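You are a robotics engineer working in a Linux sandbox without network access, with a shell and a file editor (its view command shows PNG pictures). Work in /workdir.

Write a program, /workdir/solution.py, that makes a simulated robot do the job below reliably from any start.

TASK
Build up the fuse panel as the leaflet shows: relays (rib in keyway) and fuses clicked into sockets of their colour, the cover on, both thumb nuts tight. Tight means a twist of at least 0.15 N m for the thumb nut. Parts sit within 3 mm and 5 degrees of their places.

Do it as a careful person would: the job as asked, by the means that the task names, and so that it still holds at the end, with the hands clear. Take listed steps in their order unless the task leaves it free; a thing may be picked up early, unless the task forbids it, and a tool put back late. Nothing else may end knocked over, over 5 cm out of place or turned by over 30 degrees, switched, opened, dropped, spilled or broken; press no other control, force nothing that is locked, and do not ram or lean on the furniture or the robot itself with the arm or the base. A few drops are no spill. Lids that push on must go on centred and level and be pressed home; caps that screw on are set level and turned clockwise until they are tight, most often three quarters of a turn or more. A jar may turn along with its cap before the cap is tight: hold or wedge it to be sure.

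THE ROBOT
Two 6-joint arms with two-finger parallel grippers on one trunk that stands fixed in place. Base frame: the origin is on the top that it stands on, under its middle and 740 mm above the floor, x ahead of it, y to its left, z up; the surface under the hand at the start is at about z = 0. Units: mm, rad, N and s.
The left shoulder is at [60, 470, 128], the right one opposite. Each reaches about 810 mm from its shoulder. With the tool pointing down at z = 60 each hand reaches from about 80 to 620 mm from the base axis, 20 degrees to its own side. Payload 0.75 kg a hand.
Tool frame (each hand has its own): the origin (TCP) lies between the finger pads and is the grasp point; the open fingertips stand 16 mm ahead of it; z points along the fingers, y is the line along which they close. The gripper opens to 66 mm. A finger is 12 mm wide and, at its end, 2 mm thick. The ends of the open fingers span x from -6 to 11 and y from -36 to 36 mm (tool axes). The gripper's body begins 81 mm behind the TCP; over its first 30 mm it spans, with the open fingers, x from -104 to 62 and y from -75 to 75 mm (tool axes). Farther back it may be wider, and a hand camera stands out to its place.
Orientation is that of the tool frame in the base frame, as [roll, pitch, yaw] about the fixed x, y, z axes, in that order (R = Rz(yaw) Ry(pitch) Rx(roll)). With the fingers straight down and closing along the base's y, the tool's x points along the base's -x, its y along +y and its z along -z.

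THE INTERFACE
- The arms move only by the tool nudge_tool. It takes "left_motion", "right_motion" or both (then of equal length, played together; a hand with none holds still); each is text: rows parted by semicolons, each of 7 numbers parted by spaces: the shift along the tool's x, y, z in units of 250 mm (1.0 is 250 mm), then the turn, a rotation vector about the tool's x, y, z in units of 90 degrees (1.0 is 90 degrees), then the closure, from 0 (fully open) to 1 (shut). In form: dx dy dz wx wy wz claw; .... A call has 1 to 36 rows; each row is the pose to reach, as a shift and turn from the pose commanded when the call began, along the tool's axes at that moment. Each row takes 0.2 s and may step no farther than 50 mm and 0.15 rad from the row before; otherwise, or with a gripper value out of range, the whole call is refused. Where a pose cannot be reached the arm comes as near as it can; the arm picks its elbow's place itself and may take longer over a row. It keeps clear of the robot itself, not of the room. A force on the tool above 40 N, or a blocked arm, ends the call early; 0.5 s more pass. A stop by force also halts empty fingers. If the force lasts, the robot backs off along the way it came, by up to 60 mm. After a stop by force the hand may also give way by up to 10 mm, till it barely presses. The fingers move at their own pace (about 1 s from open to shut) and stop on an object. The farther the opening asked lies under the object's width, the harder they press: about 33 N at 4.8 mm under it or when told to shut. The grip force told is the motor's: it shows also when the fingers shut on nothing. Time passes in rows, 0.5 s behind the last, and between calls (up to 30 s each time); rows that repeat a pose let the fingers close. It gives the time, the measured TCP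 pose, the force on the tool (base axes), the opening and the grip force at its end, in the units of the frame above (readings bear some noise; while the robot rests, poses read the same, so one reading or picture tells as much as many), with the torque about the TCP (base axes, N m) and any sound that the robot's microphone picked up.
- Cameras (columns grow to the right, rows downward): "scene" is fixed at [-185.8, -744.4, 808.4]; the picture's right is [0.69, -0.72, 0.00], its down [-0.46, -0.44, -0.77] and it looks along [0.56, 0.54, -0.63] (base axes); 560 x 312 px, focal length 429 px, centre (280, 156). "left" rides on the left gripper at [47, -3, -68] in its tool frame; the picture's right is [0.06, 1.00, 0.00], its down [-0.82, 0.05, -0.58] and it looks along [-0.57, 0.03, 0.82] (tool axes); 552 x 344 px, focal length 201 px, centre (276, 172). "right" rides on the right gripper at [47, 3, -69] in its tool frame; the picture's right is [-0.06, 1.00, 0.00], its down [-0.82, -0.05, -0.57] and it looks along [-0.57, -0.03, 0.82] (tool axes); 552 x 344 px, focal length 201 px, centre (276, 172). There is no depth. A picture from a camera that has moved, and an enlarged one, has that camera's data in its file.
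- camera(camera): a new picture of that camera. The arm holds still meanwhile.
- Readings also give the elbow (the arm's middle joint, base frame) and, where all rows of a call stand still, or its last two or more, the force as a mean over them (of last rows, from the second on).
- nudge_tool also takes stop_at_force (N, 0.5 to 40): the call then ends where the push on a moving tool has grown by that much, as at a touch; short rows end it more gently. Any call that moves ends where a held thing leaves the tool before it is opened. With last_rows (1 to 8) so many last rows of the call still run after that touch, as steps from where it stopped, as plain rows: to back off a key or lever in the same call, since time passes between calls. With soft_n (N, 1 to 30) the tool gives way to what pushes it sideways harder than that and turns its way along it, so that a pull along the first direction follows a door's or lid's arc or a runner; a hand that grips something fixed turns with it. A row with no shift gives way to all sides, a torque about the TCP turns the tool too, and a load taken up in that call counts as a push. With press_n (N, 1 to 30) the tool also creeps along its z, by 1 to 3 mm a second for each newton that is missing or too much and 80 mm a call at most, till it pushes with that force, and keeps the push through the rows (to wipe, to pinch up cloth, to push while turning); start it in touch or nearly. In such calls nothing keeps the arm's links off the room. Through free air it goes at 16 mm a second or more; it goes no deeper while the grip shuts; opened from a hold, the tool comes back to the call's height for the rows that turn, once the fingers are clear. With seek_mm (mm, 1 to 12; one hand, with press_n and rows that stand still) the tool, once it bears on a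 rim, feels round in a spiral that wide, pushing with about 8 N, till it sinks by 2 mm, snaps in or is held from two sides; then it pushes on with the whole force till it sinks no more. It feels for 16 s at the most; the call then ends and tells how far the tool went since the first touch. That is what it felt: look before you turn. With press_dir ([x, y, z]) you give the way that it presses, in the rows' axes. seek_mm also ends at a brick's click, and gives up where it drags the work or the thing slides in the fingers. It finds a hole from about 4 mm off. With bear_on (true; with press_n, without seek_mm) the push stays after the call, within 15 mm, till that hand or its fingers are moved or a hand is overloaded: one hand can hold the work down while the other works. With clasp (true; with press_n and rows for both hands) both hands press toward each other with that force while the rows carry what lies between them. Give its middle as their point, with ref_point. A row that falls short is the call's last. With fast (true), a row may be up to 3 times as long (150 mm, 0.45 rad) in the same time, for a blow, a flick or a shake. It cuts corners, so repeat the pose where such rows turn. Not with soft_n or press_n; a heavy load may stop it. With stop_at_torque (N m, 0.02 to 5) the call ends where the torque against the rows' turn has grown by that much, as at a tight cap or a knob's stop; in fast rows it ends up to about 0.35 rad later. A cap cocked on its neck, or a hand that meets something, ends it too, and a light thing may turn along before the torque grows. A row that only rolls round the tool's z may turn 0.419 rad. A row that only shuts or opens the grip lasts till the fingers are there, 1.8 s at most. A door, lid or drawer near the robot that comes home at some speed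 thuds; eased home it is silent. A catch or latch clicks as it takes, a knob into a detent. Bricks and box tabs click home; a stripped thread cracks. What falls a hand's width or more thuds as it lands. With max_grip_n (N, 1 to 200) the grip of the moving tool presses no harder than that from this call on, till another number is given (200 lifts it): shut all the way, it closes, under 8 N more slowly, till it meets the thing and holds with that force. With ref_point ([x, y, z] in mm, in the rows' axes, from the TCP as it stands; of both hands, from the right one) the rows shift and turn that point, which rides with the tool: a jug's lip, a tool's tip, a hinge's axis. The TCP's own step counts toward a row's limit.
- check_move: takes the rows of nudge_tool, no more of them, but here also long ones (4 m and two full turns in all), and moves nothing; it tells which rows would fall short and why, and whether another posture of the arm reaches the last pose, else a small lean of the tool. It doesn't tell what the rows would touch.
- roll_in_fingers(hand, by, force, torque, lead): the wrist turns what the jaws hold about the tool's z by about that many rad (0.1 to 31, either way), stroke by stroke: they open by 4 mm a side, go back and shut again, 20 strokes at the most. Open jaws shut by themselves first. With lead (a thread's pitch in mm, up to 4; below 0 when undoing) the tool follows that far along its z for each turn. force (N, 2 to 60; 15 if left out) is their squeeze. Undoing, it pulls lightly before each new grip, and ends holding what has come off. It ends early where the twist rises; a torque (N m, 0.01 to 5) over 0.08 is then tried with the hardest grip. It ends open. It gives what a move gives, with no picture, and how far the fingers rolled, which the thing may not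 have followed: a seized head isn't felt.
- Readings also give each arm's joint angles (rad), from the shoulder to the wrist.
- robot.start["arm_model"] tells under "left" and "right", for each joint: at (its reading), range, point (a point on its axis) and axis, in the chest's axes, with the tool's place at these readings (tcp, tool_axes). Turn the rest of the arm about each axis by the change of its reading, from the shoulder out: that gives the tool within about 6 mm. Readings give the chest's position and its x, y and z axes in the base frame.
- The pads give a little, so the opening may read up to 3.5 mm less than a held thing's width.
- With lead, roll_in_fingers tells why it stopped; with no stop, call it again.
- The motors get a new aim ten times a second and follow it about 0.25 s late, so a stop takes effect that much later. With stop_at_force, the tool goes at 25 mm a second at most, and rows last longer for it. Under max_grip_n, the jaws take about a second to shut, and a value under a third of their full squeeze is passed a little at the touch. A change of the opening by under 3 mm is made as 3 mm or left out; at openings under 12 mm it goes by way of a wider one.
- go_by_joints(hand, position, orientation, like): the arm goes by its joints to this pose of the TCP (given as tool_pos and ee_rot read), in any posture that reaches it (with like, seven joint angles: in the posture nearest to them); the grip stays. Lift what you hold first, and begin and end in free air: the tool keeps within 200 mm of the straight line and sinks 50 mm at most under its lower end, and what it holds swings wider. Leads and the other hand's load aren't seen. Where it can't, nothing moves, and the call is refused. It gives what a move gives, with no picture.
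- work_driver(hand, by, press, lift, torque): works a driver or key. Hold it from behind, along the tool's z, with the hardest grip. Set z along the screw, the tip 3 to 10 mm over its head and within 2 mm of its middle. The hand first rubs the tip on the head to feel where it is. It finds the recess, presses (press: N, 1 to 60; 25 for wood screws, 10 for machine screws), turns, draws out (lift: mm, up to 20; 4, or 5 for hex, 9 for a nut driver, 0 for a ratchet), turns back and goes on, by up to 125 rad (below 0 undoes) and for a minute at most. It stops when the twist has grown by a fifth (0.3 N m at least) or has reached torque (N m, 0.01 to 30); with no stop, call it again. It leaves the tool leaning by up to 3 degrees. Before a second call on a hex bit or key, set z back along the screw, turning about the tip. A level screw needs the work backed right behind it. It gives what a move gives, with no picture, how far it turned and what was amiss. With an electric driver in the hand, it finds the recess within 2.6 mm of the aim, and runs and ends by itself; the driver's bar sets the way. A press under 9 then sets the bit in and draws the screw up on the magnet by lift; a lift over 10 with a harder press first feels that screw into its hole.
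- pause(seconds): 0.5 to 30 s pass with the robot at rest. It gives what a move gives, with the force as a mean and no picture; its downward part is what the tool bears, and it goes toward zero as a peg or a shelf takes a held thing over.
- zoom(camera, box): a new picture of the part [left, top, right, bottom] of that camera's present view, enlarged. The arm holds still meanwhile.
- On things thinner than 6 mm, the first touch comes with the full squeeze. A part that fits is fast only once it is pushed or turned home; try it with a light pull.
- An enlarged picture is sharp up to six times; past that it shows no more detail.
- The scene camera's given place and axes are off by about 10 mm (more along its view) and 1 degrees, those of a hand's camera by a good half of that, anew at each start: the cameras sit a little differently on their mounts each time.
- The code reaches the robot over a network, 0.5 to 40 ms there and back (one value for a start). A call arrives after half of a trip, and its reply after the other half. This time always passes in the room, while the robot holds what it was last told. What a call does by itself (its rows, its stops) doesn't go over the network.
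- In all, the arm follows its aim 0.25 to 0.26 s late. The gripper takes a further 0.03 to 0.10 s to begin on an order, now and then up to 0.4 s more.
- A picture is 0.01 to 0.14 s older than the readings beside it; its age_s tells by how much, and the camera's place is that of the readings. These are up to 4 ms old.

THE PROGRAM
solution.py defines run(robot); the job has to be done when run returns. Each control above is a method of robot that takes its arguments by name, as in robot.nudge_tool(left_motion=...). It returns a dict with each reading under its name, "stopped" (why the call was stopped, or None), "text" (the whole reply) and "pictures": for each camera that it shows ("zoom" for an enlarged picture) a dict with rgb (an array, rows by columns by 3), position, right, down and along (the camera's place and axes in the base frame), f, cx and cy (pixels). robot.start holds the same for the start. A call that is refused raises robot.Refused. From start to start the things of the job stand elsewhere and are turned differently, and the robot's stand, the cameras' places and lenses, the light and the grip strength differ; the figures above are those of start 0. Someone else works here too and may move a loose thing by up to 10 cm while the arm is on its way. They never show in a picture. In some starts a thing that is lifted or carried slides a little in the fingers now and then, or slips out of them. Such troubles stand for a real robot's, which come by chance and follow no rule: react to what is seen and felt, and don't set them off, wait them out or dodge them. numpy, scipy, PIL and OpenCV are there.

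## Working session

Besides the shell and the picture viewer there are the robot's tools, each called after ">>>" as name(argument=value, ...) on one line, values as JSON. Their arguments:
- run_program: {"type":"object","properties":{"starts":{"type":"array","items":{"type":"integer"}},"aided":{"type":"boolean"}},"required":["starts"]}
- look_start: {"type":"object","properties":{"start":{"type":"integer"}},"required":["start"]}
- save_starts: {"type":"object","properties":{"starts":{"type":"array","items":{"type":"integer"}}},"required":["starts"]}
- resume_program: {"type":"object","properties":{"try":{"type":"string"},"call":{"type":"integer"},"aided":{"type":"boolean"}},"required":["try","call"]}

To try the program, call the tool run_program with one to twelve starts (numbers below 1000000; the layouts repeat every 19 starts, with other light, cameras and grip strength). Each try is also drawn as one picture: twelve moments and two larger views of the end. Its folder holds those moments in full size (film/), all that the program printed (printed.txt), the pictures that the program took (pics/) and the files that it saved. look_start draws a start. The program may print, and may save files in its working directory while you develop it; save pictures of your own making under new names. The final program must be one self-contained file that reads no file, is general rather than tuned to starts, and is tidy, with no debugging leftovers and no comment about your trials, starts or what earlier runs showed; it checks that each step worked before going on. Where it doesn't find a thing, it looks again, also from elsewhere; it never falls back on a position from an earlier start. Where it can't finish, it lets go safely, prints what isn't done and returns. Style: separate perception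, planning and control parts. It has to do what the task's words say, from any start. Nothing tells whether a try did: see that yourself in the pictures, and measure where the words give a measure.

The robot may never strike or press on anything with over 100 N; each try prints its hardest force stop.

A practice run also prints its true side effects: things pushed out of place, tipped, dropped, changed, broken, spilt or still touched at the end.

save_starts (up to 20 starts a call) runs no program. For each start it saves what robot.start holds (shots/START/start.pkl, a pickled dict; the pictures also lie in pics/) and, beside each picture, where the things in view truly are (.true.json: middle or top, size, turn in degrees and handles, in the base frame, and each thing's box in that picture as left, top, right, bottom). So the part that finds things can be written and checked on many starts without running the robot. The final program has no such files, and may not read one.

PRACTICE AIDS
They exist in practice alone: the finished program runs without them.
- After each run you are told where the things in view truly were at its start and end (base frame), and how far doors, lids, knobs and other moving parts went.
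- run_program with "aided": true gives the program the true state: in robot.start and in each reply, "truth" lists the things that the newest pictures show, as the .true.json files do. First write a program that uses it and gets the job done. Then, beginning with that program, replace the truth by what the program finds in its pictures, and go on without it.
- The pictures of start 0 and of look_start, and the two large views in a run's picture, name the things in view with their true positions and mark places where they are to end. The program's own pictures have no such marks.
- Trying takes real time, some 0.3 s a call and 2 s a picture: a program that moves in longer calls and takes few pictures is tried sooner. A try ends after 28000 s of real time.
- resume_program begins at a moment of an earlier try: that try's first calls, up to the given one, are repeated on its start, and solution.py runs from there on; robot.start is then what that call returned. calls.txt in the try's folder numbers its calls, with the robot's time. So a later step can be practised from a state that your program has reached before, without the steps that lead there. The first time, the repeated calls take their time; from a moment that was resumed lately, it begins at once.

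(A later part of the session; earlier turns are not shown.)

```bash
cd /workdir && sed -n 1,52p solution.py; sed -n 120,372p solution.py
```

```text
"""Builds up the fuse panel: relays, fuses, cover and thumb nuts.

The file's parts are geometry, the shapes of the things, control of one arm, perception,
planning, and the job that ties them together. Units: mm, rad, N.
"""
import collections
import contextlib
import copy
import functools
import itertools

import cv2
import numpy as np
from scipy.optimize import least_squares
from scipy.spatial import ConvexHull
from scipy.spatial.transform import Rotation


# ======================================================================================
# Geometry and kinematics
# ======================================================================================

X, Y, Z = np.eye(3)
DOWN = np.diag([-1.0, 1.0, -1.0])
deg = np.radians


def rot(axis, angle):
    return cv2.Rodrigues(np.asarray(axis, float) * angle)[0]


def frame(R=None, p=None):
    T = np.eye(4)
    if R is not None:
        T[:3, :3] = R
    if p is not None:
        T[:3, 3] = p
    return T


def inv(T):
    return frame(T[:3, :3].T, -T[:3, :3].T @ T[:3, 3])


def apply(T, points):
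    return np.asarray(points) @ T[:3, :3].T + T[:3, 3]


def shifted(T, by):
    return frame(T[:3, :3], T[:3, 3] + by)



    def slack(self, q):
        """How far the nearest joint is from the end of its usable range."""
        return min((q - self.LOW).min(), (self.HIGH - q).min())


# ======================================================================================
# Shapes of the things
# ======================================================================================

# The panel's frame lies in the middle of its top face, x toward the relays, y to the left.
PANEL_HEIGHT = 34.0
STUDS = np.array([[0.3, -124.0, 0.0], [0.3, 124.0, 0.0]])
POST_HEIGHT, PLATE_HEIGHT, STUD_HEIGHT = 31.5, 33.5, 43.7

# Rows in the leaflet's order: kind, x of the sockets, x of the labels, pitch, label size, colours.
ROWS = (
    ("relay", 41.3, 16.83, 44.4, (11.22, 38.3), ("blue", "white", "purple", "white", "blue")),
    ("fuse", -10.4, -23.84, 37.0, (10.3, 31.5), ("blue", "orange", "yellow", "red", "yellow", "green")),
    ("fuse", -48.5, -61.96, 37.0, (10.3, 31.5), ("green", "red", "green", "yellow", "blue", "orange")),
)

# Shares of red, green and blue of the table top and of grey things in a balanced picture.
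TABLE_SHARES, GREY_SHARES = np.float32([0.29, 0.395, 0.315]), np.float32([0.33, 0.35, 0.32])
# Hue (degrees), the saturation from which a pixel counts, and the tolerance of the hue (degrees).
HUES = {"blue": (-107, 0.11, 20), "purple": (-66, 0.07, 20), "yellow": (81, 0.13, 15), "orange": (53, 0.14, 13),
        "red": (29, 0.16, 13), "green": (171, 0.15, 25)}


class Box:
    def __init__(self, low, high, pose=np.eye(4)):
        low, high = np.array(low, float), np.array(high, float)
        self.pose = pose @ frame(p=(low + high) / 2)
        self.half = (high - low) / 2

    def at(self, pose):
        return Box(-self.half, self.half, pose @ self.pose)

    def corners(self, grown=0.0):
        return apply(self.pose, np.array(list(itertools.product((-1, 1), repeat=3))) * (self.half + grown))

    def beside(self, point):
        """How far a point lies outside the box, seen from above; negative within."""
        return (abs(apply(inv(self.pose), point)) - self.half)[:2].max()

    def skin(self, step):
        """Points all over the surface."""
        axes = [np.linspace(-h, h, int(np.ceil(2 * h / step)) + 1) for h in self.half]
        points = np.stack(np.meshgrid(*axes), -1).reshape(-1, 3)
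        return apply(self.pose, points[(abs(points) >= self.half - 1e-6).any(1)])


def bevelled(size, bevel):
    """Corners of a box with broken edges."""
    corners = np.array(list(itertools.product((-1, 1), repeat=3)))
    return np.vstack([corners * (np.array(size) / 2 - bevel * (1 - axis)) for axis in np.eye(3)])


def cylinder(radius, low, high):
    turn = np.arange(24) * np.pi / 12
    return np.array([[radius * np.cos(a), radius * np.sin(a), z] for z in (low, high) for a in turn])


class Kind:
    """The shape of a kind of thing: a convex body around its frame's origin, and trimmings on it.

    trimmings are (box, look, outward direction); rests are (turn, height, odds) for each way it can lie;
    the thing looks the same again after a turn of `period` about its own z. boxes enclose all of it,
    and `visible` are the corners of all that shows.
    """

    def __init__(self, name, body, trimmings, rests, period, boxes=None):
        self.name, self.body, self.trimmings, self.rests, self.period = name, body, trimmings, rests, period
        self.size = np.ptp(body, axis=0)
        self.boxes = boxes or [Box(body.min(0), body.max(0))] + [box for box, _, _ in trimmings]
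        self.visible = np.vstack([body] + [box.corners() for box, _, _ in trimmings])
        self.radius = norm(self.visible).max()


RACK_HEIGHT = 21.0
UP, OVER = np.eye(3), rot(X, np.pi)

# A part's z points away from its blades; a relay's x points to its rib.
FUSE = Kind("fuse", bevelled((9, 29, 21.7), 0.72),
            [(Box((-0.5, y - 4, -23.15), (0.5, y + 4, -10.85)), "metal", -Z) for y in (-8, 8)],
            [(rot(Y, np.pi / 2), 4.5, 1), (rot(X, np.pi / 2), 14.5, 0.92), (OVER, 10.85, 0.85), (UP, 23.15, 0.6)],
            np.pi)
RELAY = Kind("relay", bevelled((28, 28, 25), 1.0),
             [(Box((-8, -8.5, -23.5), (9, 8.5, -12.5)), "metal", -Z), (Box((14, -2, -12.5), (17, 2, 11.5)), "dark", X)],
             [(rot(X, np.pi / 2), 14, 1), (rot(X, -np.pi / 2), 14, 1), (rot(Y, -np.pi / 2), 14, 0.92),
              (rot(Y, np.pi / 2), 16, 0.92), (OVER, 12.5, 0.92), (UP, 23.5, 0.92)], 2 * np.pi)
# A thumb nut's frame lies in its knurled head; its hub is below.
NUT = Kind("thumb nut", cylinder(12.05, -6, 6), [(Box((-5.5, -5.5, -10), (5.5, 5.5, -6)), "dark", -Z)],
           [(UP, 10, 1), (rot(X, np.pi / 2), 12, 0.75)], deg(15))

# The cover is clear: its frame lies in its dark handle, y along it.
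COVER = Kind("cover", bevelled((14, 60, 20), 1.68), [], [(UP, 47, 1)], np.pi,
             [Box((-7, -30, -10), (7, 30, 10)), Box((-79, -140, -47), (79, 140, -10))])

# Things that only stand in the way. The leaflet is a tent.
RACKS = [Kind("rack", bevelled((*size, RACK_HEIGHT), 0), [], [(UP, RACK_HEIGHT / 2, 1)], np.pi)
         for size in ((168, 120), (260, 48))]
LEAFLET = Kind("leaflet", np.array([[x, y, z] for x, z in ((-95, 0), (95, 0), (0, 282)) for y in (-210, 210)]),
               [], [(UP, 0, 1)], np.pi,
               [Box((0, -210, 0), (60, 210, 298), frame(rot(Z, turn) @ rot(Y, 0.325), rot(Z, turn) @ [-95, 0, 0]))
                for turn in (0, np.pi)])


class Thing:
    def __init__(self, kind, colour, pose, score=0.0):
        self.kind, self.colour, self.pose, self.score = kind, colour, pose, score
        self.checked = False

    @property
    def place(self):
        return self.pose[:3, 3]

    @property
    def top(self):
        return apply(self.pose, self.kind.body)[:, 2].max()

    def boxes(self):
        return [box.at(self.pose) for box in self.kind.boxes]

    def hulls(self, grown=0.0):
        """The corners of convex solids that together cover what the thing hides."""
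        if self.kind is LEAFLET:
            return [apply(self.pose, LEAFLET.body + grown * np.sign(LEAFLET.body))]
        return [box.corners(grown) for box in self.boxes()]

    def __str__(self):
        return f"{self.colour} {self.kind.name}"


class Place:
    """Where a thing belongs on the panel: the middle of its body, and the turns in which it may sit there.

    The fingers let go of it `started` above that.
    """

    def __init__(self, name, kind, colour, middle, turns, started=0.0):
        self.name, self.kind, self.colour, self.middle, self.turns, self.started = name, kind, colour, middle, turns, started
        self.filled = self.fast = False

    def suits(self, thing):
        return thing.kind is self.kind and thing.colour == self.colour

    def seats(self, panel):
        return [panel @ frame(rot(Z, turn), self.middle) for turn in self.turns]

    def __str__(self):
        return self.name


class Socket(Place):
    def __init__(self, row, index):
        name, x, label_x, pitch, label_size, colours = ROWS[row]
        y = (index - (len(colours) - 1) / 2) * pitch
        kind, height, turns = (RELAY, 13.0, [np.pi]) if name == "relay" else (FUSE, 10.65, [np.pi, 0])
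        super().__init__(f"{colours[index]} {name} in row {row + 1}, place {index + 1} from the right",
                         kind, colours[index], np.array([x, y, height]), turns, 6.0)
        self.label, self.label_half = np.array([label_x, y, 0.0]), np.array(label_size) / 2
        self.presses = 0

    def label_box(self, panel):
        return Box((*-self.label_half, 0), (*self.label_half, 0), panel @ frame(p=self.label))


def leaflet_steps():
    """The places to be filled, grouped by the leaflet's steps."""
    rows = [[Socket(row, index) for index in range(len(ROWS[row][-1]))] for row in range(len(ROWS))]
    above = (PLATE_HEIGHT + 10) * Z
    cover = Place("cover", COVER, "dark", STUDS.mean(0) + above, [0, np.pi])
    nuts = [Place(f"{side} thumb nut", NUT, "dark", stud + above, deg(np.arange(0, 360, 15)), STUD_HEIGHT - PLATE_HEIGHT)
            for side, stud in zip(("right", "left"), STUDS)]
    return rows + [[cover], nuts]


SOCKETS = [socket for row in leaflet_steps()[:len(ROWS)] for socket in row]


# The middle between the fingertips, in the tool's frame.
TIP = np.array([3.1, 0.0, 16.0])


def rocked(tool, way):
    """A tool pose tilted toward one finger or the other (way 1 or -1), about the blades of an upright part in it."""
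    pivot = apply(tool, TIP) - 12 * Z
    return frame(rot(np.cross(Z, tool[:3, 1]), way * deg(14)), pivot) @ shifted(tool, -pivot)


def finger_sections(width):
    """Corners of one finger's cross-sections, from the tip back, in the tool's frame."""
    sections = []
    for back in (0, 3, 6, 10, 14, 19, 25, 32, 40, 50, 60, 71, 84, 97):
        low, high = max(-2.5 - 0.42 * back, -29), min(8.5 + 0.21 * back, 29)
        inner, outer = width / 2 + 0.1 * back, width / 2 + min(2.2 + 0.42 * back, 38)
        sections.append([[x, y, 16 - back] for x in (low, (low + high) / 2, high) for y in (inner, outer)])
    return np.array(sections)


HAND_BODY = (Box((-22, -75, -110), (22, 75, -81)), Box((35, -12, -105), (65, 12, -80)),
             Box((-110, -22, -150), (-55, 22, -98)), Box((-55, -38, -200), (35, 38, -110)))
HAND_SKIN = np.vstack([box.skin(16) for box in HAND_BODY])


@functools.lru_cache(maxsize=256)
def hand_points(width, load=()):
    """Points on the gripper and on the boxes it carries, each with the room it should keep from other things."""
    finger = finger_sections(width).reshape(-1, 3)
    points = np.vstack([finger, finger * [1, -1, 1], HAND_SKIN] + [box.skin(20) for box in load])
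    return points, np.clip((16 - points[:, 2]) * 0.04, 0, 4)


WIRES = Box((74, -17, -PANEL_HEIGHT), (116, 17, -4))
PANEL_BOXES = [Box((-74, -135, -PANEL_HEIGHT), (74, 135, 4.5)), WIRES]
PANEL_BOXES += [Box((-8, -8, 0), (8, 8, POST_HEIGHT), frame(p=stud)) for stud in STUDS]
PANEL_BOXES += [Box((-3.5, -3.5, 0), (3.5, 3.5, STUD_HEIGHT), frame(p=stud)) for stud in STUDS]
PANEL_BOXES += [Box((-13, -12, -PANEL_HEIGHT), (13, 12, 12 - PANEL_HEIGHT), frame(p=[0, y, 0])) for y in (-146, 146)]


def robot_boxes():
    """The camera mast at the origin and the arms' bases."""
    boxes = [Box((-28, -28, 0), (28, 28, 700), frame(rot(Y, deg(-20)), [0, 0, 60]))]
    for x, y, radius, height in ((0, 0, 51, 75), *((60, y, *size) for y in (-470, 470) for size in ((108, 25), (72, 160)))):
        slab = Box((-radius, -0.42 * radius, 0), (radius, 0.42 * radius, height))
        boxes += [slab.at(frame(rot(Z, turn), [x, y, 0])) for turn in deg([0, 45, 90, 135])]
    return boxes


# ======================================================================================
# Control
# ======================================================================================

class Trouble(Exception):
    """A step did not work out. place is where things may have changed, if anywhere."""

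    def __init__(self, what, place=None):
        super().__init__(what)
        self.place = place


class Blocked(Trouble):
    """The arm could not get to where it was sent."""


class Arm:
    """One arm with its gripper and camera.

    Poses and joint angles are true ones: readings plus the calibrated offsets. The motors
    are aimed beyond the wanted angles to make up for sag and friction. load is the thing
    in the fingers, with its pose in the tool's frame.
    """
```

```bash
cd /workdir && cat src/4_perception.py
```

```text
# ======================================================================================
# Perception
# ======================================================================================

def camera_frame(picture):
    U, _, V = np.linalg.svd(np.column_stack([picture["right"], picture["down"], picture["along"]]))
    return frame(U @ V, picture["position"])


def chroma(rgb):
    return (rgb + 2) / (rgb.sum(-1, keepdims=True) + 6)


def table_gains(rgb):
    """Channel gains that give the green table top its reference hue."""
    rgb = rgb.astype(np.float32)
    shares = chroma(rgb)
    red, green, blue = np.moveaxis(shares, -1, 0)
    table = (green > red + 0.04) & (green > blue) & (red > 0.22) & (rgb.sum(-1) > 200)
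    if table.sum() < 500:
        return np.ones(3, np.float32)
    return (TABLE_SHARES / np.median(shares[table], 0)).astype(np.float32)


def ramp(value, zero, one):
    return np.clip((value - zero) / (one - zero), 0, 1)


def tint(rgb):
    """Hue and saturation as the angle and the length of a complex number."""
    red, green, blue = np.moveaxis(chroma(rgb) - GREY_SHARES, -1, 0)
    return (red - green) * np.float32(0.707) + (red + green - 2 * blue) * np.complex64(0.408j)


def greyness(rgb):
    """1 for grey or white pixels, 0 for the table top and for coloured ones."""
    t = tint(rgb)
    return ramp(-t.real, 0.04, 0.018) * ramp(abs(t), 0.09, 0.05)


def likeness(rgb, colour, vivid=1.0):
    """How well each pixel matches a colour, from 0 to 1; with vivid below 1, paler shades count too."""
    if colour == "table":
        t = tint(rgb)
        return ramp(-t.real, 0.026, 0.042) * ramp(abs(t), 0.17, 0.13) * ramp(rgb.max(-1), 35, 55)
    if colour == "white":
        return greyness(rgb) * ramp(rgb.min(-1), 70, 120)
    if colour == "dark":
        return np.maximum(greyness(rgb) * ramp(rgb.max(-1), 135, 100), ramp(rgb.max(-1), 55, 35))
    hue, least, tolerance = HUES[colour]
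    t = tint(rgb) * np.complex64(np.exp(-1j * deg(hue)))
    return (ramp(t.real, 0.65 * least * vivid, 1.35 * least * vivid) * ramp(rgb.max(-1), 20, 40)
            * ramp(abs(np.angle(t, deg=True)), tolerance + 5, tolerance - 5))


def disc(diameter):
    return cv2.getStructuringElement(cv2.MORPH_ELLIPSE, (int(diameter) | 1,) * 2)


def patches(rgb, colour, scale):
    """The likeness to a colour, with the print on coloured parts filled in; scale is in pixels a mm."""
    plain = likeness(rgb, colour).astype(np.float32)
    return cv2.morphologyEx(plain, cv2.MORPH_CLOSE, disc(6 * scale)) if colour in HUES else plain


def contrast(rgb, colour):
    """An image whose value falls outward across the outline of a thing of that colour."""
    return -np.log(rgb.max(-1) + 10) if colour == "dark" else likeness(rgb, colour)


def sample(image, uv):
    uv = uv.astype(np.float32)
    return cv2.remap(image, uv[..., 0], uv[..., 1], cv2.INTER_LINEAR, borderMode=cv2.BORDER_REPLICATE)


class View:
    """A picture, balanced on the table's colour and brightness, and the pinhole camera that took it."""

    def __init__(self, picture, pose, gains):
        self.rgb = picture["rgb"].astype(np.float32) * gains
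        coarse = self.rgb[::6, ::6]
        table = likeness(coarse, "table") > 0.8
        if table.mean() > 0.05:
            self.rgb *= np.clip(160 / np.median(coarse[table][:, 1]), 0.6, 1.8)
        self.f = picture["f"]
        self.centre = np.array([picture["cx"], picture["cy"]]) - 0.5
        self.size = np.array(self.rgb.shape[1::-1])
        self.pose = pose
        self.clear = np.ones(self.rgb.shape[:2], np.float32)

    @property
    def eye(self):
        return self.pose[:3, 3]

    def depth(self, points):
        return (points - self.eye) @ self.pose[:3, 2]

    def pixels(self, points):
        local = apply(inv(self.pose), points)
        return self.centre + self.f * local[..., :2] / np.maximum(local[..., 2:], 1e-3)

    def holds(self, uv, border=0):
        return ((uv >= border) & (uv <= self.size - 1 - border)).all(-1)

    def rays(self, uv):
        slope = (np.asarray(uv, float) - self.centre) / self.f
        return np.concatenate([slope, np.ones_like(slope[..., :1])], -1) @ self.pose[:3, :3].T

    def on_level(self, uv, height):
        rays = self.rays(uv)
        return self.eye + rays * (height - self.eye[2]) / np.minimum(rays[..., 2:], -1e-3)

    def paint(self, image, corners, value):
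        """Fill the silhouette of a convex solid."""
        corners = corners[self.depth(corners) > 5]
        if len(corners) > 2:
            hull = cv2.convexHull(np.round(np.clip(self.pixels(corners), -1e4, 1e4) * 16).astype(np.int32))
            cv2.fillConvexPoly(image, hull, value, cv2.LINE_8, 4)

    def hide(self, corners):
        """Leave out of account what a convex solid covers."""
        self.paint(self.clear, corners, 0)

    def without(self, hulls):
        """A copy in which the given convex solids are hidden too."""
        view = copy.copy(self)
        view.clear = self.clear.copy()
        for corners in hulls:
            view.hide(corners)
        return view

    def hide_fingers(self):
        sections = finger_sections(self.width)
        for side, (a, b) in itertools.product((-1, 1), zip(sections, sections[1:])):
            self.hide(apply(self.tool, np.vstack([a, b]) * [1, side, 1]))

    def spotlight(self, point, radius, cell):
        """The surroundings of a point as a camera turned toward it would see them, at cell mm a pixel."""
        spot = copy.copy(self)
        toward = (point - self.eye) / norm(point - self.eye)
        across = np.cross(self.pose[:3, 1], toward)
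        across /= norm(across)
        spot.pose = frame(np.column_stack([across, np.cross(toward, across), toward]), self.eye)
        half, spot.cell = int(radius / cell), cell
        spot.f, spot.centre, spot.size = norm(point - self.eye) / cell, np.array([half, half]), np.full(2, 2 * half + 1)
        uv = self.pixels(self.eye + spot.rays(np.stack(np.meshgrid(*map(np.arange, spot.size)), -1)))
        shrink = min(int(self.f / spot.f) | 1, 9)
        spot.rgb = sample(cv2.blur(self.rgb, (shrink, shrink)), uv)
        spot.clear = sample(self.clear, uv) * self.holds(uv)
        return spot

    def shows(self, point, radius=22):
        """The share of a point's surroundings that is in the picture and not hidden."""
        return self.spotlight(point, radius, 3.0).clear.mean() if self.depth(point) > 30 else 0.0

    def box_around(self, points, margin):
        """The part of the picture, of the picture's own shape, that holds the points."""
        uv = np.atleast_2d(self.pixels(points))
        pad = margin * self.f / max(np.mean(self.depth(points)), 20)
        low, high = np.clip(uv.min(0) - pad, 0, self.size), np.clip(uv.max(0) + pad, 0, self.size)
        span = self.size * np.clip(((high - low) / self.size).max(), 1 / 6, 1)
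        corner = np.clip((low + high - span) / 2, 0, self.size - span)
        return [float(v) for v in (*corner, *(corner + span))]


# ---- fitting an outline to the edges in pictures

def find_steps(image, uv, outward, reach):
    """Along each outward normal: the offset and the height of the nearest strong fall in the image."""
    span = int(np.ceil(reach.max())) + 3
    t = np.arange(-span, span + 1.0)
    along = outward[:, None, ::-1] * [1, -1]
    line = uv[:, None] + t[None, :, None] * outward[:, None]
    profile = sum(sample(image, line + side * along) for side in (-1.2, 0, 1.2)) / 3
    fall = (profile[:, :-4] + 2 * profile[:, 1:-3] - 2 * profile[:, 3:-1] - profile[:, 4:]) / 3
    t = t[2:-2]
    peak = np.zeros(fall.shape, bool)
    peak[:, 1:-1] = (fall[:, 1:-1] >= fall[:, :-2]) & (fall[:, 1:-1] > fall[:, 2:])
    merit = fall * peak * np.exp(-0.5 * (t / reach[:, None]) ** 2) * (abs(t) <= reach[:, None])
    best, rows = np.clip(merit.argmax(1), 1, len(t) - 2), np.arange(len(uv))
    a, b, c = fall[rows, best - 1], fall[rows, best], fall[rows, best + 1]
    offset = t[best] + np.clip(0.5 * (a - c) / np.minimum(a - 2 * b + c, -1e-6), -0.5, 0.5)
    return offset, np.where(merit[rows, best] > 0, b, 0)


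def edge_planes(view, image, pose, outline, reach, least):
    """Matches outline points to edges. Gives the points, their planes through the eye, and how many were tried."""
    points, tangents, outward = outline
    placed = apply(pose, points)
    uv = view.pixels(placed)
    along = view.pixels(apply(pose, points + 0.1 * tangents)) - uv
    normal = along[:, ::-1] * [1, -1] / (norm(along)[:, None] + 1e-9)
    out = view.pixels(apply(pose, points + 0.1 * outward)) - uv
    normal *= np.where((out * normal).sum(1) < 0, -1, 1)[:, None]
    seen = view.holds(uv, 3) & (view.depth(placed) > 20) & (sample(view.clear, uv[None])[0] > 0.9)
    if not seen.any():
        return np.zeros((0, 3)), np.zeros((0, 4)), 0
    points, uv, normal = points[seen], uv[seen], normal[seen]
    offset, height = find_steps(image, uv, normal, np.clip(reach * view.f / view.depth(placed[seen]), 2, 60))
    edge = uv + offset[:, None] * normal
    planes = np.c_[normal, -((edge - view.centre) * normal).sum(1) / view.f] @ view.pose[:3, :3].T
    planes /= norm(planes)[:, None]
    found = height > least
    return points[found], np.c_[planes, -planes @ view.eye][found], int(seen.sum())


class Fit:
    """The pose near `guess` at which an outline lies on the edges of one or more pictures.

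    layers are pairs of a view and an image whose value falls outward across the outline;
    outline(view, pose) gives points, tangents and outward directions in the thing's frame;
    prior is the information that holds the pose at the guess.
    """

    def __init__(self, layers, outline, guess, reaches, prior, least):
        pose = guess.copy()
        for reach in reaches:
            found = [edge_planes(view, image, pose, outline(view, pose), reach, least) for view, image in layers]
            points, planes = np.vstack([f[0] for f in found]), np.vstack([f[1] for f in found])
            for round_ in range(4):
                miss = (apply(pose, points) * planes[:, :3]).sum(1) + planes[:, 3]
                local = planes[:, :3] @ pose[:3, :3]
                J = np.c_[local, np.cross(points, local)]
                scale = max(0.15, reach / 2 / (1 + round_))
                weight = 1 / (1 + (miss / scale) ** 2) ** 2 / max(scale, 0.3) ** 2
                self.information = (J * weight[:, None]).T @ J
                pull = J.T @ (weight * miss) + prior @ untwist(inv(guess) @ pose)
                pose = pose @ twist(-np.linalg.solve(self.information + prior, pull))
        self.pose = pose
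        self.matched = int((abs(miss) < max(0.4, 0.6 * reaches[-1])).sum())
        self.share = self.matched / max(sum(f[2] for f in found), 1)


# ---- things of a known shape

def silhouette(corners, step=1.5):
    """The outline function of a convex solid."""
    def outline(view, pose):
        ring = corners[cv2.convexHull(view.pixels(apply(pose, corners)).astype(np.float32), returnPoints=False)[:, 0]]
        rows = []
        for a, b in zip(ring, np.roll(ring, 1, 0)):
            count = int(norm(b - a) / step)
            rows += [(a + (b - a) * (k + 0.5) / count, b - a) for k in range(count)]
        points, tangents = (np.array(column) for column in zip(*rows))
        return points, tangents / norm(tangents)[:, None], (points - corners.mean(0)) / 10
    return outline


def evidence(spot, colour):
    """Per pixel of a spotlight: how like the body's colour, metal and something dark it is, and whether it counts."""
    body = patches(spot.rgb, colour, 1 / spot.cell)
    grey = greyness(spot.rgb) * (1 - body * (colour in HUES))
    maps = [body, grey, likeness(spot.rgb, "dark"), np.ones_like(spot.clear)]
    return (np.stack(maps, -1) * spot.clear[..., None]).astype(np.float32)


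# Rows: elsewhere, body, metal, dark trimming, around the metal, around the body, faces that mirror the table.
TEMPLATE_WEIGHTS = np.float32([[0, 0, 0, 0], [1, 0, 0, -0.45], [0, 0.7, 0, -0.3], [0, 0, 1.5, -0.6],
                               [-0.3, -0.25, 0, 0], [-0.7, 0, 0, 0], [0.4, 0, 0, -0.1]])


def template(view, kind, pose, rim):
    """Per pixel, what the evidence counts if the thing is at that pose."""
    label = np.zeros(view.size[::-1], np.uint8)
    eye = apply(inv(pose), view.eye)
    front = [(eye - box.pose[:3, 3]) @ outward > -abs(box.half @ outward) for box, _, outward in kind.trimmings]
    grazed = [side for side in (X, -X, Y, -Y, Z, -Z) if 0 < eye @ side - abs(side) @ kind.size / 2 < 0.4 * norm(eye)]
    for layer in (False, None, True):
        if layer is None:
            view.paint(label, apply(pose, kind.body), 1)
            for side in grazed:
                view.paint(label, apply(pose, kind.body[kind.body @ side > abs(side) @ kind.size / 2 - 0.1]), 6)
        for (box, look, _), in_front in zip(kind.trimmings, front):
            if layer is not None and in_front == layer:
                view.paint(label, apply(pose, box.corners()), 2 if look == "metal" else 3)
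    brush = np.ones((2 * rim + 1,) * 2, np.uint8)
    for inside, around in (([2], 4), ([1, 6], 5)):
        label[(cv2.dilate(np.uint8(np.isin(label, inside)), brush) > 0) & (label == 0)] = around
    return TEMPLATE_WEIGHTS[label]


def level_prior(pose, height, tilt):
    """Information that holds a thing at its height and level, each within the given spread."""
    up = pose[2, :3]
    prior = np.eye(6) * 1e-3
    prior[:3, :3] += np.outer(up, up) / height ** 2
    prior[3:, 3:] += (np.eye(3) - np.outer(up, up)) / tilt ** 2
    return prior


def fit_thing(views, thing, prior, reaches=(3, 1.5, 0.8)):
    layers = [(view, cv2.GaussianBlur(contrast(view.rgb, thing.colour), (0, 0), 0.8)) for view in views]
    return Fit(layers, silhouette(thing.kind.body), thing.pose, reaches, prior, 0.2)


def agreement(view, thing, cell=0.5):
    """The area (mm2) that speaks for the thing at its pose, and its share of the most there could be."""
    spot = view.spotlight(thing.place, thing.kind.radius + 5, cell)
    weights = template(spot, thing.kind, thing.pose, int(2.5 / cell))
    seen = (weights * evidence(spot, thing.colour)).sum()
    return seen * cell ** 2, seen / max(np.maximum(weights.sum(-1), 0).sum(), 1)


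class Matcher:
    """Slides the templates of a kind of thing over the surroundings of a point."""

    def __init__(self, view, point, colour, kind, leeway):
        self.kind = kind
        self.wide, self.narrow = (view.spotlight(point, kind.radius + 5 + extra, 1.0) for extra in (leeway, 0))
        self.maps = evidence(self.wide, colour)

    def match(self, pose):
        """For the thing at a pose on the line of sight: the best score, and the pose shifted there on its level."""
        scores = cv2.matchTemplate(self.maps, template(self.narrow, self.kind, pose, 3), cv2.TM_CCORR)
        _, score, _, corner = cv2.minMaxLoc(scores)
        return score, frame(pose[:3, :3], self.wide.on_level(self.narrow.centre + corner, pose[2, 3]))
< truncated lines 319-453 >
...others > one]:
                normals = hull.equations[[one, other], :3]
                a, b = corners[np.intersect1d(hull.simplices[one], hull.simplices[other])]
                count = round(norm(b - a) / 2) * (normals[0] @ normals[1] < 0.9)
                rows += [(a + (b - a) * (k + 0.5) / count, (b - a) / norm(b - a), *normals) for k in range(count)]
    return tuple(np.array(column, np.float32) for column in zip(*rows))


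def lasting_edges(views):
    """Thin edges that all the views have in common, upright ones and level ones; strong ones count 1."""
    maps = []
    for upright in (1, 0):
        smooth = [cv2.GaussianBlur(np.log(view.rgb + 12), (0, 0), 2.5 - 1.3 * upright, sigmaY=1.2 + 0.6 * upright)
                  for view in views]
        slope = np.min([norm(cv2.Sobel(image, -1, upright, 1 - upright)) / 8 for image in smooth], 0)
        crest = slope >= cv2.dilate(slope, np.ones((3 - 2 * upright, 1 + 2 * upright)))
        maps.append(crest * slope ** 2 / (slope ** 2 + 0.013 ** 2))
    return maps


class HandFit:
    """The pose in the tool's frame at which a held thing shows, and the share of its edges that fit there.

    The views are of the same part of the picture, with the hand in different places, so the
    background drops out. The thing may have slid along the pads and swung about the closing line.
    """

    # Blur (mm), candidates kept, then steps and their numbers: swing (degrees), across, sideways, along the sight.
    SEARCH = ((0.5, 6, (4, 0.7, 0.8, 3), (8, 14, 2, 1)), (0.3, 3, (1.5, 0.3, 0.3, 1), (2, 2, 2, 2)),
              (0.18, 1, (0.6, 0.12, 0.15, 0.4), (2, 2, 1, 2)))

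    def __init__(self, views, load):
        self.load, self.lens = load, copy.copy(views[-1])
        self.lens.pose = inv(self.lens.tool) @ self.lens.pose
        sight = (load.place - self.lens.eye) * [1, 0, 1]
        self.axes = np.array([np.cross(Y, sight) / norm(sight), Y, sight / norm(sight)])
        edges, scale = lasting_edges(views), self.lens.f / self.lens.depth(load.place)
        coloured = cv2.blur(np.mean([likeness(view.rgb, load.colour, 0.5) for view in views], 0), (5, 5))
        self.coloured = 0.4 + 0.6 * ramp(cv2.dilate(coloured, np.ones((int(2 * scale) | 1,) * 2)), 0.1, 0.6)
        best = [(0.0, 0.0, 0.0, np.zeros(3))]
        for blur, keep, steps, counts in self.SEARCH:
            self.edges = [np.minimum(cv2.GaussianBlur(one, (0, 0), blur * scale) * 2.5 * blur * scale, 1) for one in edges]
            swings, *lines = [np.arange(-n, n + 1) * step for step, n in zip(steps, counts)]
            grid = np.stack(np.meshgrid(*lines), -1).reshape(-1, 3)
            found = [self.best_shift(swing + by, shift + grid) for _, _, swing, shift in best for by in deg(swings)]
            best = sorted(found, key=lambda one: -one[0])[:keep]
        _, self.share, swing, shift = best[0]
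        self.pose = frame(rot(Y, swing) @ load.pose[:3, :3], load.place + shift @ self.axes)

    def best_shift(self, swing, shifts):
        """The best of the shifts for the thing swung by an angle: merit, share, swing and shift."""
        points, tangents, *normals = creases(self.load.kind)
        R, places = rot(Y, swing) @ self.load.pose[:3, :3], self.load.place + shifts @ self.axes
        toward = ((self.lens.eye - places) @ R)[:, None].astype(np.float32) - points
        half = self.load.kind.size / 2 - 0.3
        ends = np.array([(side * half - points) / (toward + 1e-6) for side in (-1, 1)])
        enters, leaves = ends.min(0).max(-1), ends.max(0).min(-1)
        seen = np.logical_or(*((toward * normal).sum(-1) > 0 for normal in normals)) & ((enters > leaves) | (leaves < 0.02))
        weight = seen * norm(np.cross(toward, tangents)) / norm(toward)
        uv = self.lens.pixels(places[:, None] + points @ R.T)
        found = np.where(abs(tangents @ R[1]) > 0.7, sample(self.edges[1], uv), sample(self.edges[0], uv))
        found *= np.where((abs(points) < half + 0.4).all(1), sample(self.coloured, uv), 0.7)
        odd = np.minimum(norm(shifts / [3, 0.8, 1.5]) ** 2 + (swing / deg(4)) ** 2, 9 + norm(shifts / [6, 0.8, 3]) ** 2)
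        merit = ((found - 0.35) * weight).sum(1) - odd / 2
        k = merit.argmax()
        return merit[k], found[k] @ weight[k] / weight[k].sum(), swing, shifts[k]


# ---- big things, found by where they cover the table

class Chart:
    """What the views tell of each cell of the table top: whether one saw it bare, and how white it looked."""

    CELL, LOW, HIGH = 3.0, np.array([-60, -800]), np.array([840, 720])

    def __init__(self, views):
        axes = [np.arange(low, high, self.CELL) for low, high in zip(self.LOW, self.HIGH)]
        grid = np.stack(np.meshgrid(*axes, [0], indexing="ij"), -1)[:, :, 0]
        self.bare, self.white, count = (np.zeros(grid.shape[:2], np.float32) for _ in range(3))
        for view in views:
            uv = view.pixels(grid)
            seen = np.float32(sample(view.clear, uv) * view.holds(uv) * (view.depth(grid) > 30))
            rgb = cv2.blur(view.rgb, (3, 3))
            bare = cv2.morphologyEx(likeness(rgb, "table"), cv2.MORPH_OPEN, np.ones((7, 7)))
            self.bare = np.maximum(self.bare, seen * sample(bare, uv))
            self.white += seen * sample(likeness(rgb, "white"), uv)
            count += seen
        self.white /= np.maximum(count, 1)
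        self.seen = count > 0.5

    def cells(self, points):
        """Points as columns and rows for OpenCV."""
        return np.round((points[:, 1::-1] - self.LOW[::-1]) / self.CELL).astype(np.int32)

    def points(self, cells):
        return np.reshape(cells, (-1, 2))[:, ::-1] * self.CELL + self.LOW

    def table(self):
        """The outline of the table top."""
        bare = cv2.morphologyEx(np.uint8(self.bare > 0.6), cv2.MORPH_OPEN, np.ones((5, 5)))
        _, labels, stats, _ = cv2.connectedComponentsWithStats(bare)
        large = stats[:, cv2.CC_STAT_AREA] > 0.2 * stats[1:, cv2.CC_STAT_AREA].max()
        return np.float32(self.points(cv2.convexHull(cv2.findNonZero(np.uint8(large[labels] * bare)))))

    def search(self, kind, turns):
        """The white thing whose footprint best covers the table, with bare table around it."""
        half, best = int(kind.radius / self.CELL) + 8, (-np.inf, None)
        maps = np.dstack([self.white - self.bare, self.bare])
        maps = cv2.copyMakeBorder(maps, half, half, half, half, cv2.BORDER_CONSTANT)
        offsets = np.stack(np.mgrid[-half:half + 1, -half:half + 1], -1) * self.CELL
        for turn in turns:
            beyond = (abs(offsets @ rot(Z, turn)[:2, :2]) - kind.size[:2] / 2).max(-1)
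            inside, around = (beyond < 0) & (beyond > -24), (beyond > 0) & (beyond < 15)
            weights = np.float32(np.dstack([inside / inside.sum(), around / around.sum()]))
            _, score, _, cell = cv2.minMaxLoc(cv2.matchTemplate(maps, weights, cv2.TM_CCORR))
            if score > best[0]:
                best = score, frame(rot(Z, turn), [*self.points(cell)[0], kind.rests[0][1]])
        return Thing(kind, "white", best[1], best[0])

    def explain(self, corners):
        """Strike out the cells under a convex solid."""
        for layer in (self.white, self.seen.view(np.uint8)):
            cv2.fillConvexPoly(layer, cv2.convexHull(self.cells(corners)), 0)

    def clutter(self, table):
        """Tall boxes over the patches of the table that are covered by something unknown."""
        covered = cv2.fillConvexPoly(np.zeros(self.seen.shape, np.uint8), self.cells(table), 1)
        covered = cv2.morphologyEx(covered * self.seen * (self.bare < 0.3), cv2.MORPH_OPEN, np.ones((11, 11)))
        blots = [self.points(c) for c in cv2.findContours(covered, cv2.RETR_EXTERNAL, cv2.CHAIN_APPROX_SIMPLE)[0]]
        return [Box((*patch.min(0) - 10, 0), (*patch.max(0) + 10, 260)) for patch in blots]


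def fit_footprint(views, thing):
    """The pose at which a big thing's outline parts it from the bare table."""
    skin = np.vstack([box.skin(30) for box in thing.boxes()])
    near = [view for view in views if (view.holds(view.pixels(skin)) & (view.depth(skin) > 30)).any()]
    layers = [(view, cv2.GaussianBlur(1 - likeness(view.rgb, "table"), (0, 0), 1.0)) for view in near]
    if not layers:
        return thing.pose
    prior = level_prior(thing.pose, 0.01, 1e-4) + np.diag([0.3, 0.3, 0, 0, 0, 3e4])
    return Fit(layers, silhouette(thing.kind.body, 6), thing.pose, (8, 5, 3), prior, 0.3).pose


# ---- the panel

def label_outline():
    rows = []
    for socket in SOCKETS:
        a, b = socket.label_half
        for side in (-1, 1):
            rows += [(socket.label + [side * a, u * b, 0], Y, side * X) for u in np.linspace(-0.85, 0.85, 8)]
            rows += [(socket.label + [u * a, side * b, 0], X, side * Y) for u in np.linspace(-0.6, 0.6, 4)]
    return tuple(np.array(column) for column in zip(*rows))


LABEL_OUTLINE = label_outline()


def search_panel(view, guess, span, turns):
    """A rough pose of the panel, from the pattern of its coloured labels within span of the guess."""
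    cell = 2.0
    half = np.array([160, 160]) + span
    grid = np.stack(np.meshgrid(*[np.arange(-h, h + 1, cell) for h in half], [0], indexing="ij"), -1)[:, :, 0]
    uv = view.pixels(apply(guess, grid))
    flat = sample(view.rgb, uv) * view.holds(uv)[..., None]
    maps = {}
    for colour in {socket.colour for socket in SOCKETS}:
        patch = cv2.blur(likeness(flat, colour), (13, 4))
        maps[colour] = patch - np.maximum(np.roll(patch, 6, 0), np.roll(patch, -6, 0))
    labels, n = np.array([socket.label for socket in SOCKETS]), int(span / cell)
    best, cells = -np.inf, None
    for turn, scale in itertools.product(turns, (0.85, 0.92, 1.0, 1.08, 1.16)):
        index = np.round((scale * (labels @ rot(Z, turn).T)[:, :2] + half) / cell).astype(int)
        score = sum(maps[s.colour][i - n:i + n + 1, j - n:j + n + 1] for (i, j), s in zip(index, SOCKETS))
        if score.max() > best:
            best, cells = score.max(), index + np.unravel_index(score.argmax(), score.shape) - n
    model, seen = [], []
    for (i, j), socket in zip(cells, SOCKETS):
        window = np.s_[max(i - 4, 0):i + 5, max(j - 6, 0):j + 7]
        patch = maps[socket.colour][window]
        if patch.max() > 0.2:
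            weight = np.clip(patch - 0.7 * patch.max(), 0, None)[..., None]
            model.append(socket.label)
            seen.append(view.pixels(apply(guess, (weight * grid[window]).sum((0, 1)) / weight.sum())))
    if len(model) < 6:
        return None
    model, seen = np.array(model), np.array(seen)
    size = view.depth(guess[:3, 3]) / view.f

    def miss(v):
        off = (view.pixels(apply(guess @ twist(v), model)) - seen) * size
        return np.r_[off.ravel(), v * [0.005, 0.005, 0.1, 15, 15, 3]]

    start = np.r_[(cells * cell - half - labels[:, :2]).mean(0), 0, 0, 0, 0]
    return guess @ twist(least_squares(miss, start, loss="soft_l1").x)


def fit_labels(views, guess, reaches, prior=np.eye(6) * 1e-4):
    layers = [(view, np.minimum(2 * view.rgb.max(2) - view.rgb.min(2), 255)) for view in views]
    return Fit(layers, lambda view, pose: LABEL_OUTLINE, guess, reaches, prior, 25)


def fingertip_outline(width):
    """The edges of both fingertips that stand out in the hand camera's picture."""
    upper, lower = np.array([8.16, width / 2 + 0.2, 16.0]), np.array([-2.0, width / 2 + 0.3, 16.07])
    outer, inner = np.array([0.207, 0.421, -1]), np.array([-0.419, 0.133, -1])
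    rows = [(upper + 1.75 * Y + back * outer, outer, X) for back in range(2, 19, 2)]
    rows += [(lower + back * inner, inner, -Y) for back in range(2, 19, 2)]
    rows += [(upper + share * (lower - upper), X, -Y) for share in np.linspace(0.2, 0.8, 6)]
    return tuple(np.vstack([column, np.array(column) * [1, -1, 1]]) for column in zip(*rows))


def fit_fingertips(view):
    """Where the tool's frame shows in a view of the open fingers."""
    outline, image = fingertip_outline(view.width), -np.sqrt(view.rgb.mean(2))
    prior = np.diag([0.003] * 3 + [1e4] * 3)
    shifts = [(0, 0, 0), (-6, 0, 8), (6, 0, -8), (-10, 0, 15), (0, 7, 0), (0, -7, 0), (6, 0, 4), (-6, 0, -4)]
    fits = [Fit([(view, image)], lambda view, pose: outline, view.tool @ frame(p=shift), (6, 4, 2, 1, 0.6), prior, 1.0)
            for shift in shifts]
    return max(fits, key=lambda fit: fit.matched)


class Calibration:
    """Solves for both arms' joint offsets and camera mounts, and the panel's place.

    It is fed with fits of the panel's labels and of the fingertips.
    """

    SPREAD = np.r_[[0.04] * 6, [7.0] * 3, [0.012] * 3]
    NOISE = np.diag(np.r_[[0.3] * 3, [0.0015] * 3] ** 2)

    def __init__(self, arms):
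        self.arms, self.records = list(arms), []
        self.place, self.has_panel = np.zeros(3), False

    @property
    def panel(self):
        return frame(rot(Z, self.place[2]), [self.place[0], self.place[1], PANEL_HEIGHT])

    def add(self, arm, view, fit, of_panel=True):
        if of_panel and not self.has_panel:
            self.place = np.r_[fit.pose[:2, 3], np.arctan2(fit.pose[1, 0], fit.pose[0, 0])]
            self.has_panel = True
        spread = 8 * np.linalg.inv(fit.information + np.eye(6) * 1e-4) + self.NOISE
        self.records.append((arm, view.read, inv(view.pose) @ fit.pose, np.linalg.inv(spread), of_panel))
        for patience in (3000, 300, 30, 12):
            self.improve(patience)

    def improve(self, patience):
        """One Gauss-Newton step; records that miss by much more than patience (chi square) count little."""
        state = np.r_[self.place, *[np.r_[arm.offsets, arm.mount_error] for arm in self.arms]]
        prior = np.r_[0, 0, 0, np.tile(self.SPREAD ** -2, len(self.arms))]
        normal, pull = np.diag(prior + 1e-9), prior * state
        for arm, read, seen, information, of_panel in self.records:
            points, axes, tool = arm.chain.links(read + arm.offsets)
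            camera = tool @ arm.mount @ twist(arm.mount_error)
            target = self.panel if of_panel else tool
            miss = untwist(inv(camera @ seen) @ target)
            own, R, origin = camera[:3, :3].T, target[:3, :3], target[:3, 3]
            J = np.zeros((len(state), 6))
            first = 3 + 12 * self.arms.index(arm)
            if of_panel:
                J[0, :3], J[1, :3], J[2, 3:] = X, Y, Z
                J[first:first + 6] = -np.c_[np.cross(axes, origin - points), axes]
            J[first + 6:first + 12] = -np.vstack([np.c_[own, 0 * own], np.c_[np.cross(own, origin - camera[:3, 3]), own]])
            J = np.c_[J[:, :3] @ R, J[:, 3:] @ R]
            weight = information / (1 + miss @ information @ miss / patience)
            normal, pull = normal + J @ weight @ J.T, pull + J @ weight @ miss
        state -= np.linalg.solve(normal, pull)
        self.place = state[:3]
        for k, arm in enumerate(self.arms):
            arm.offsets, arm.mount_error = state[3 + 12 * k:9 + 12 * k], state[9 + 12 * k:15 + 12 * k]
```

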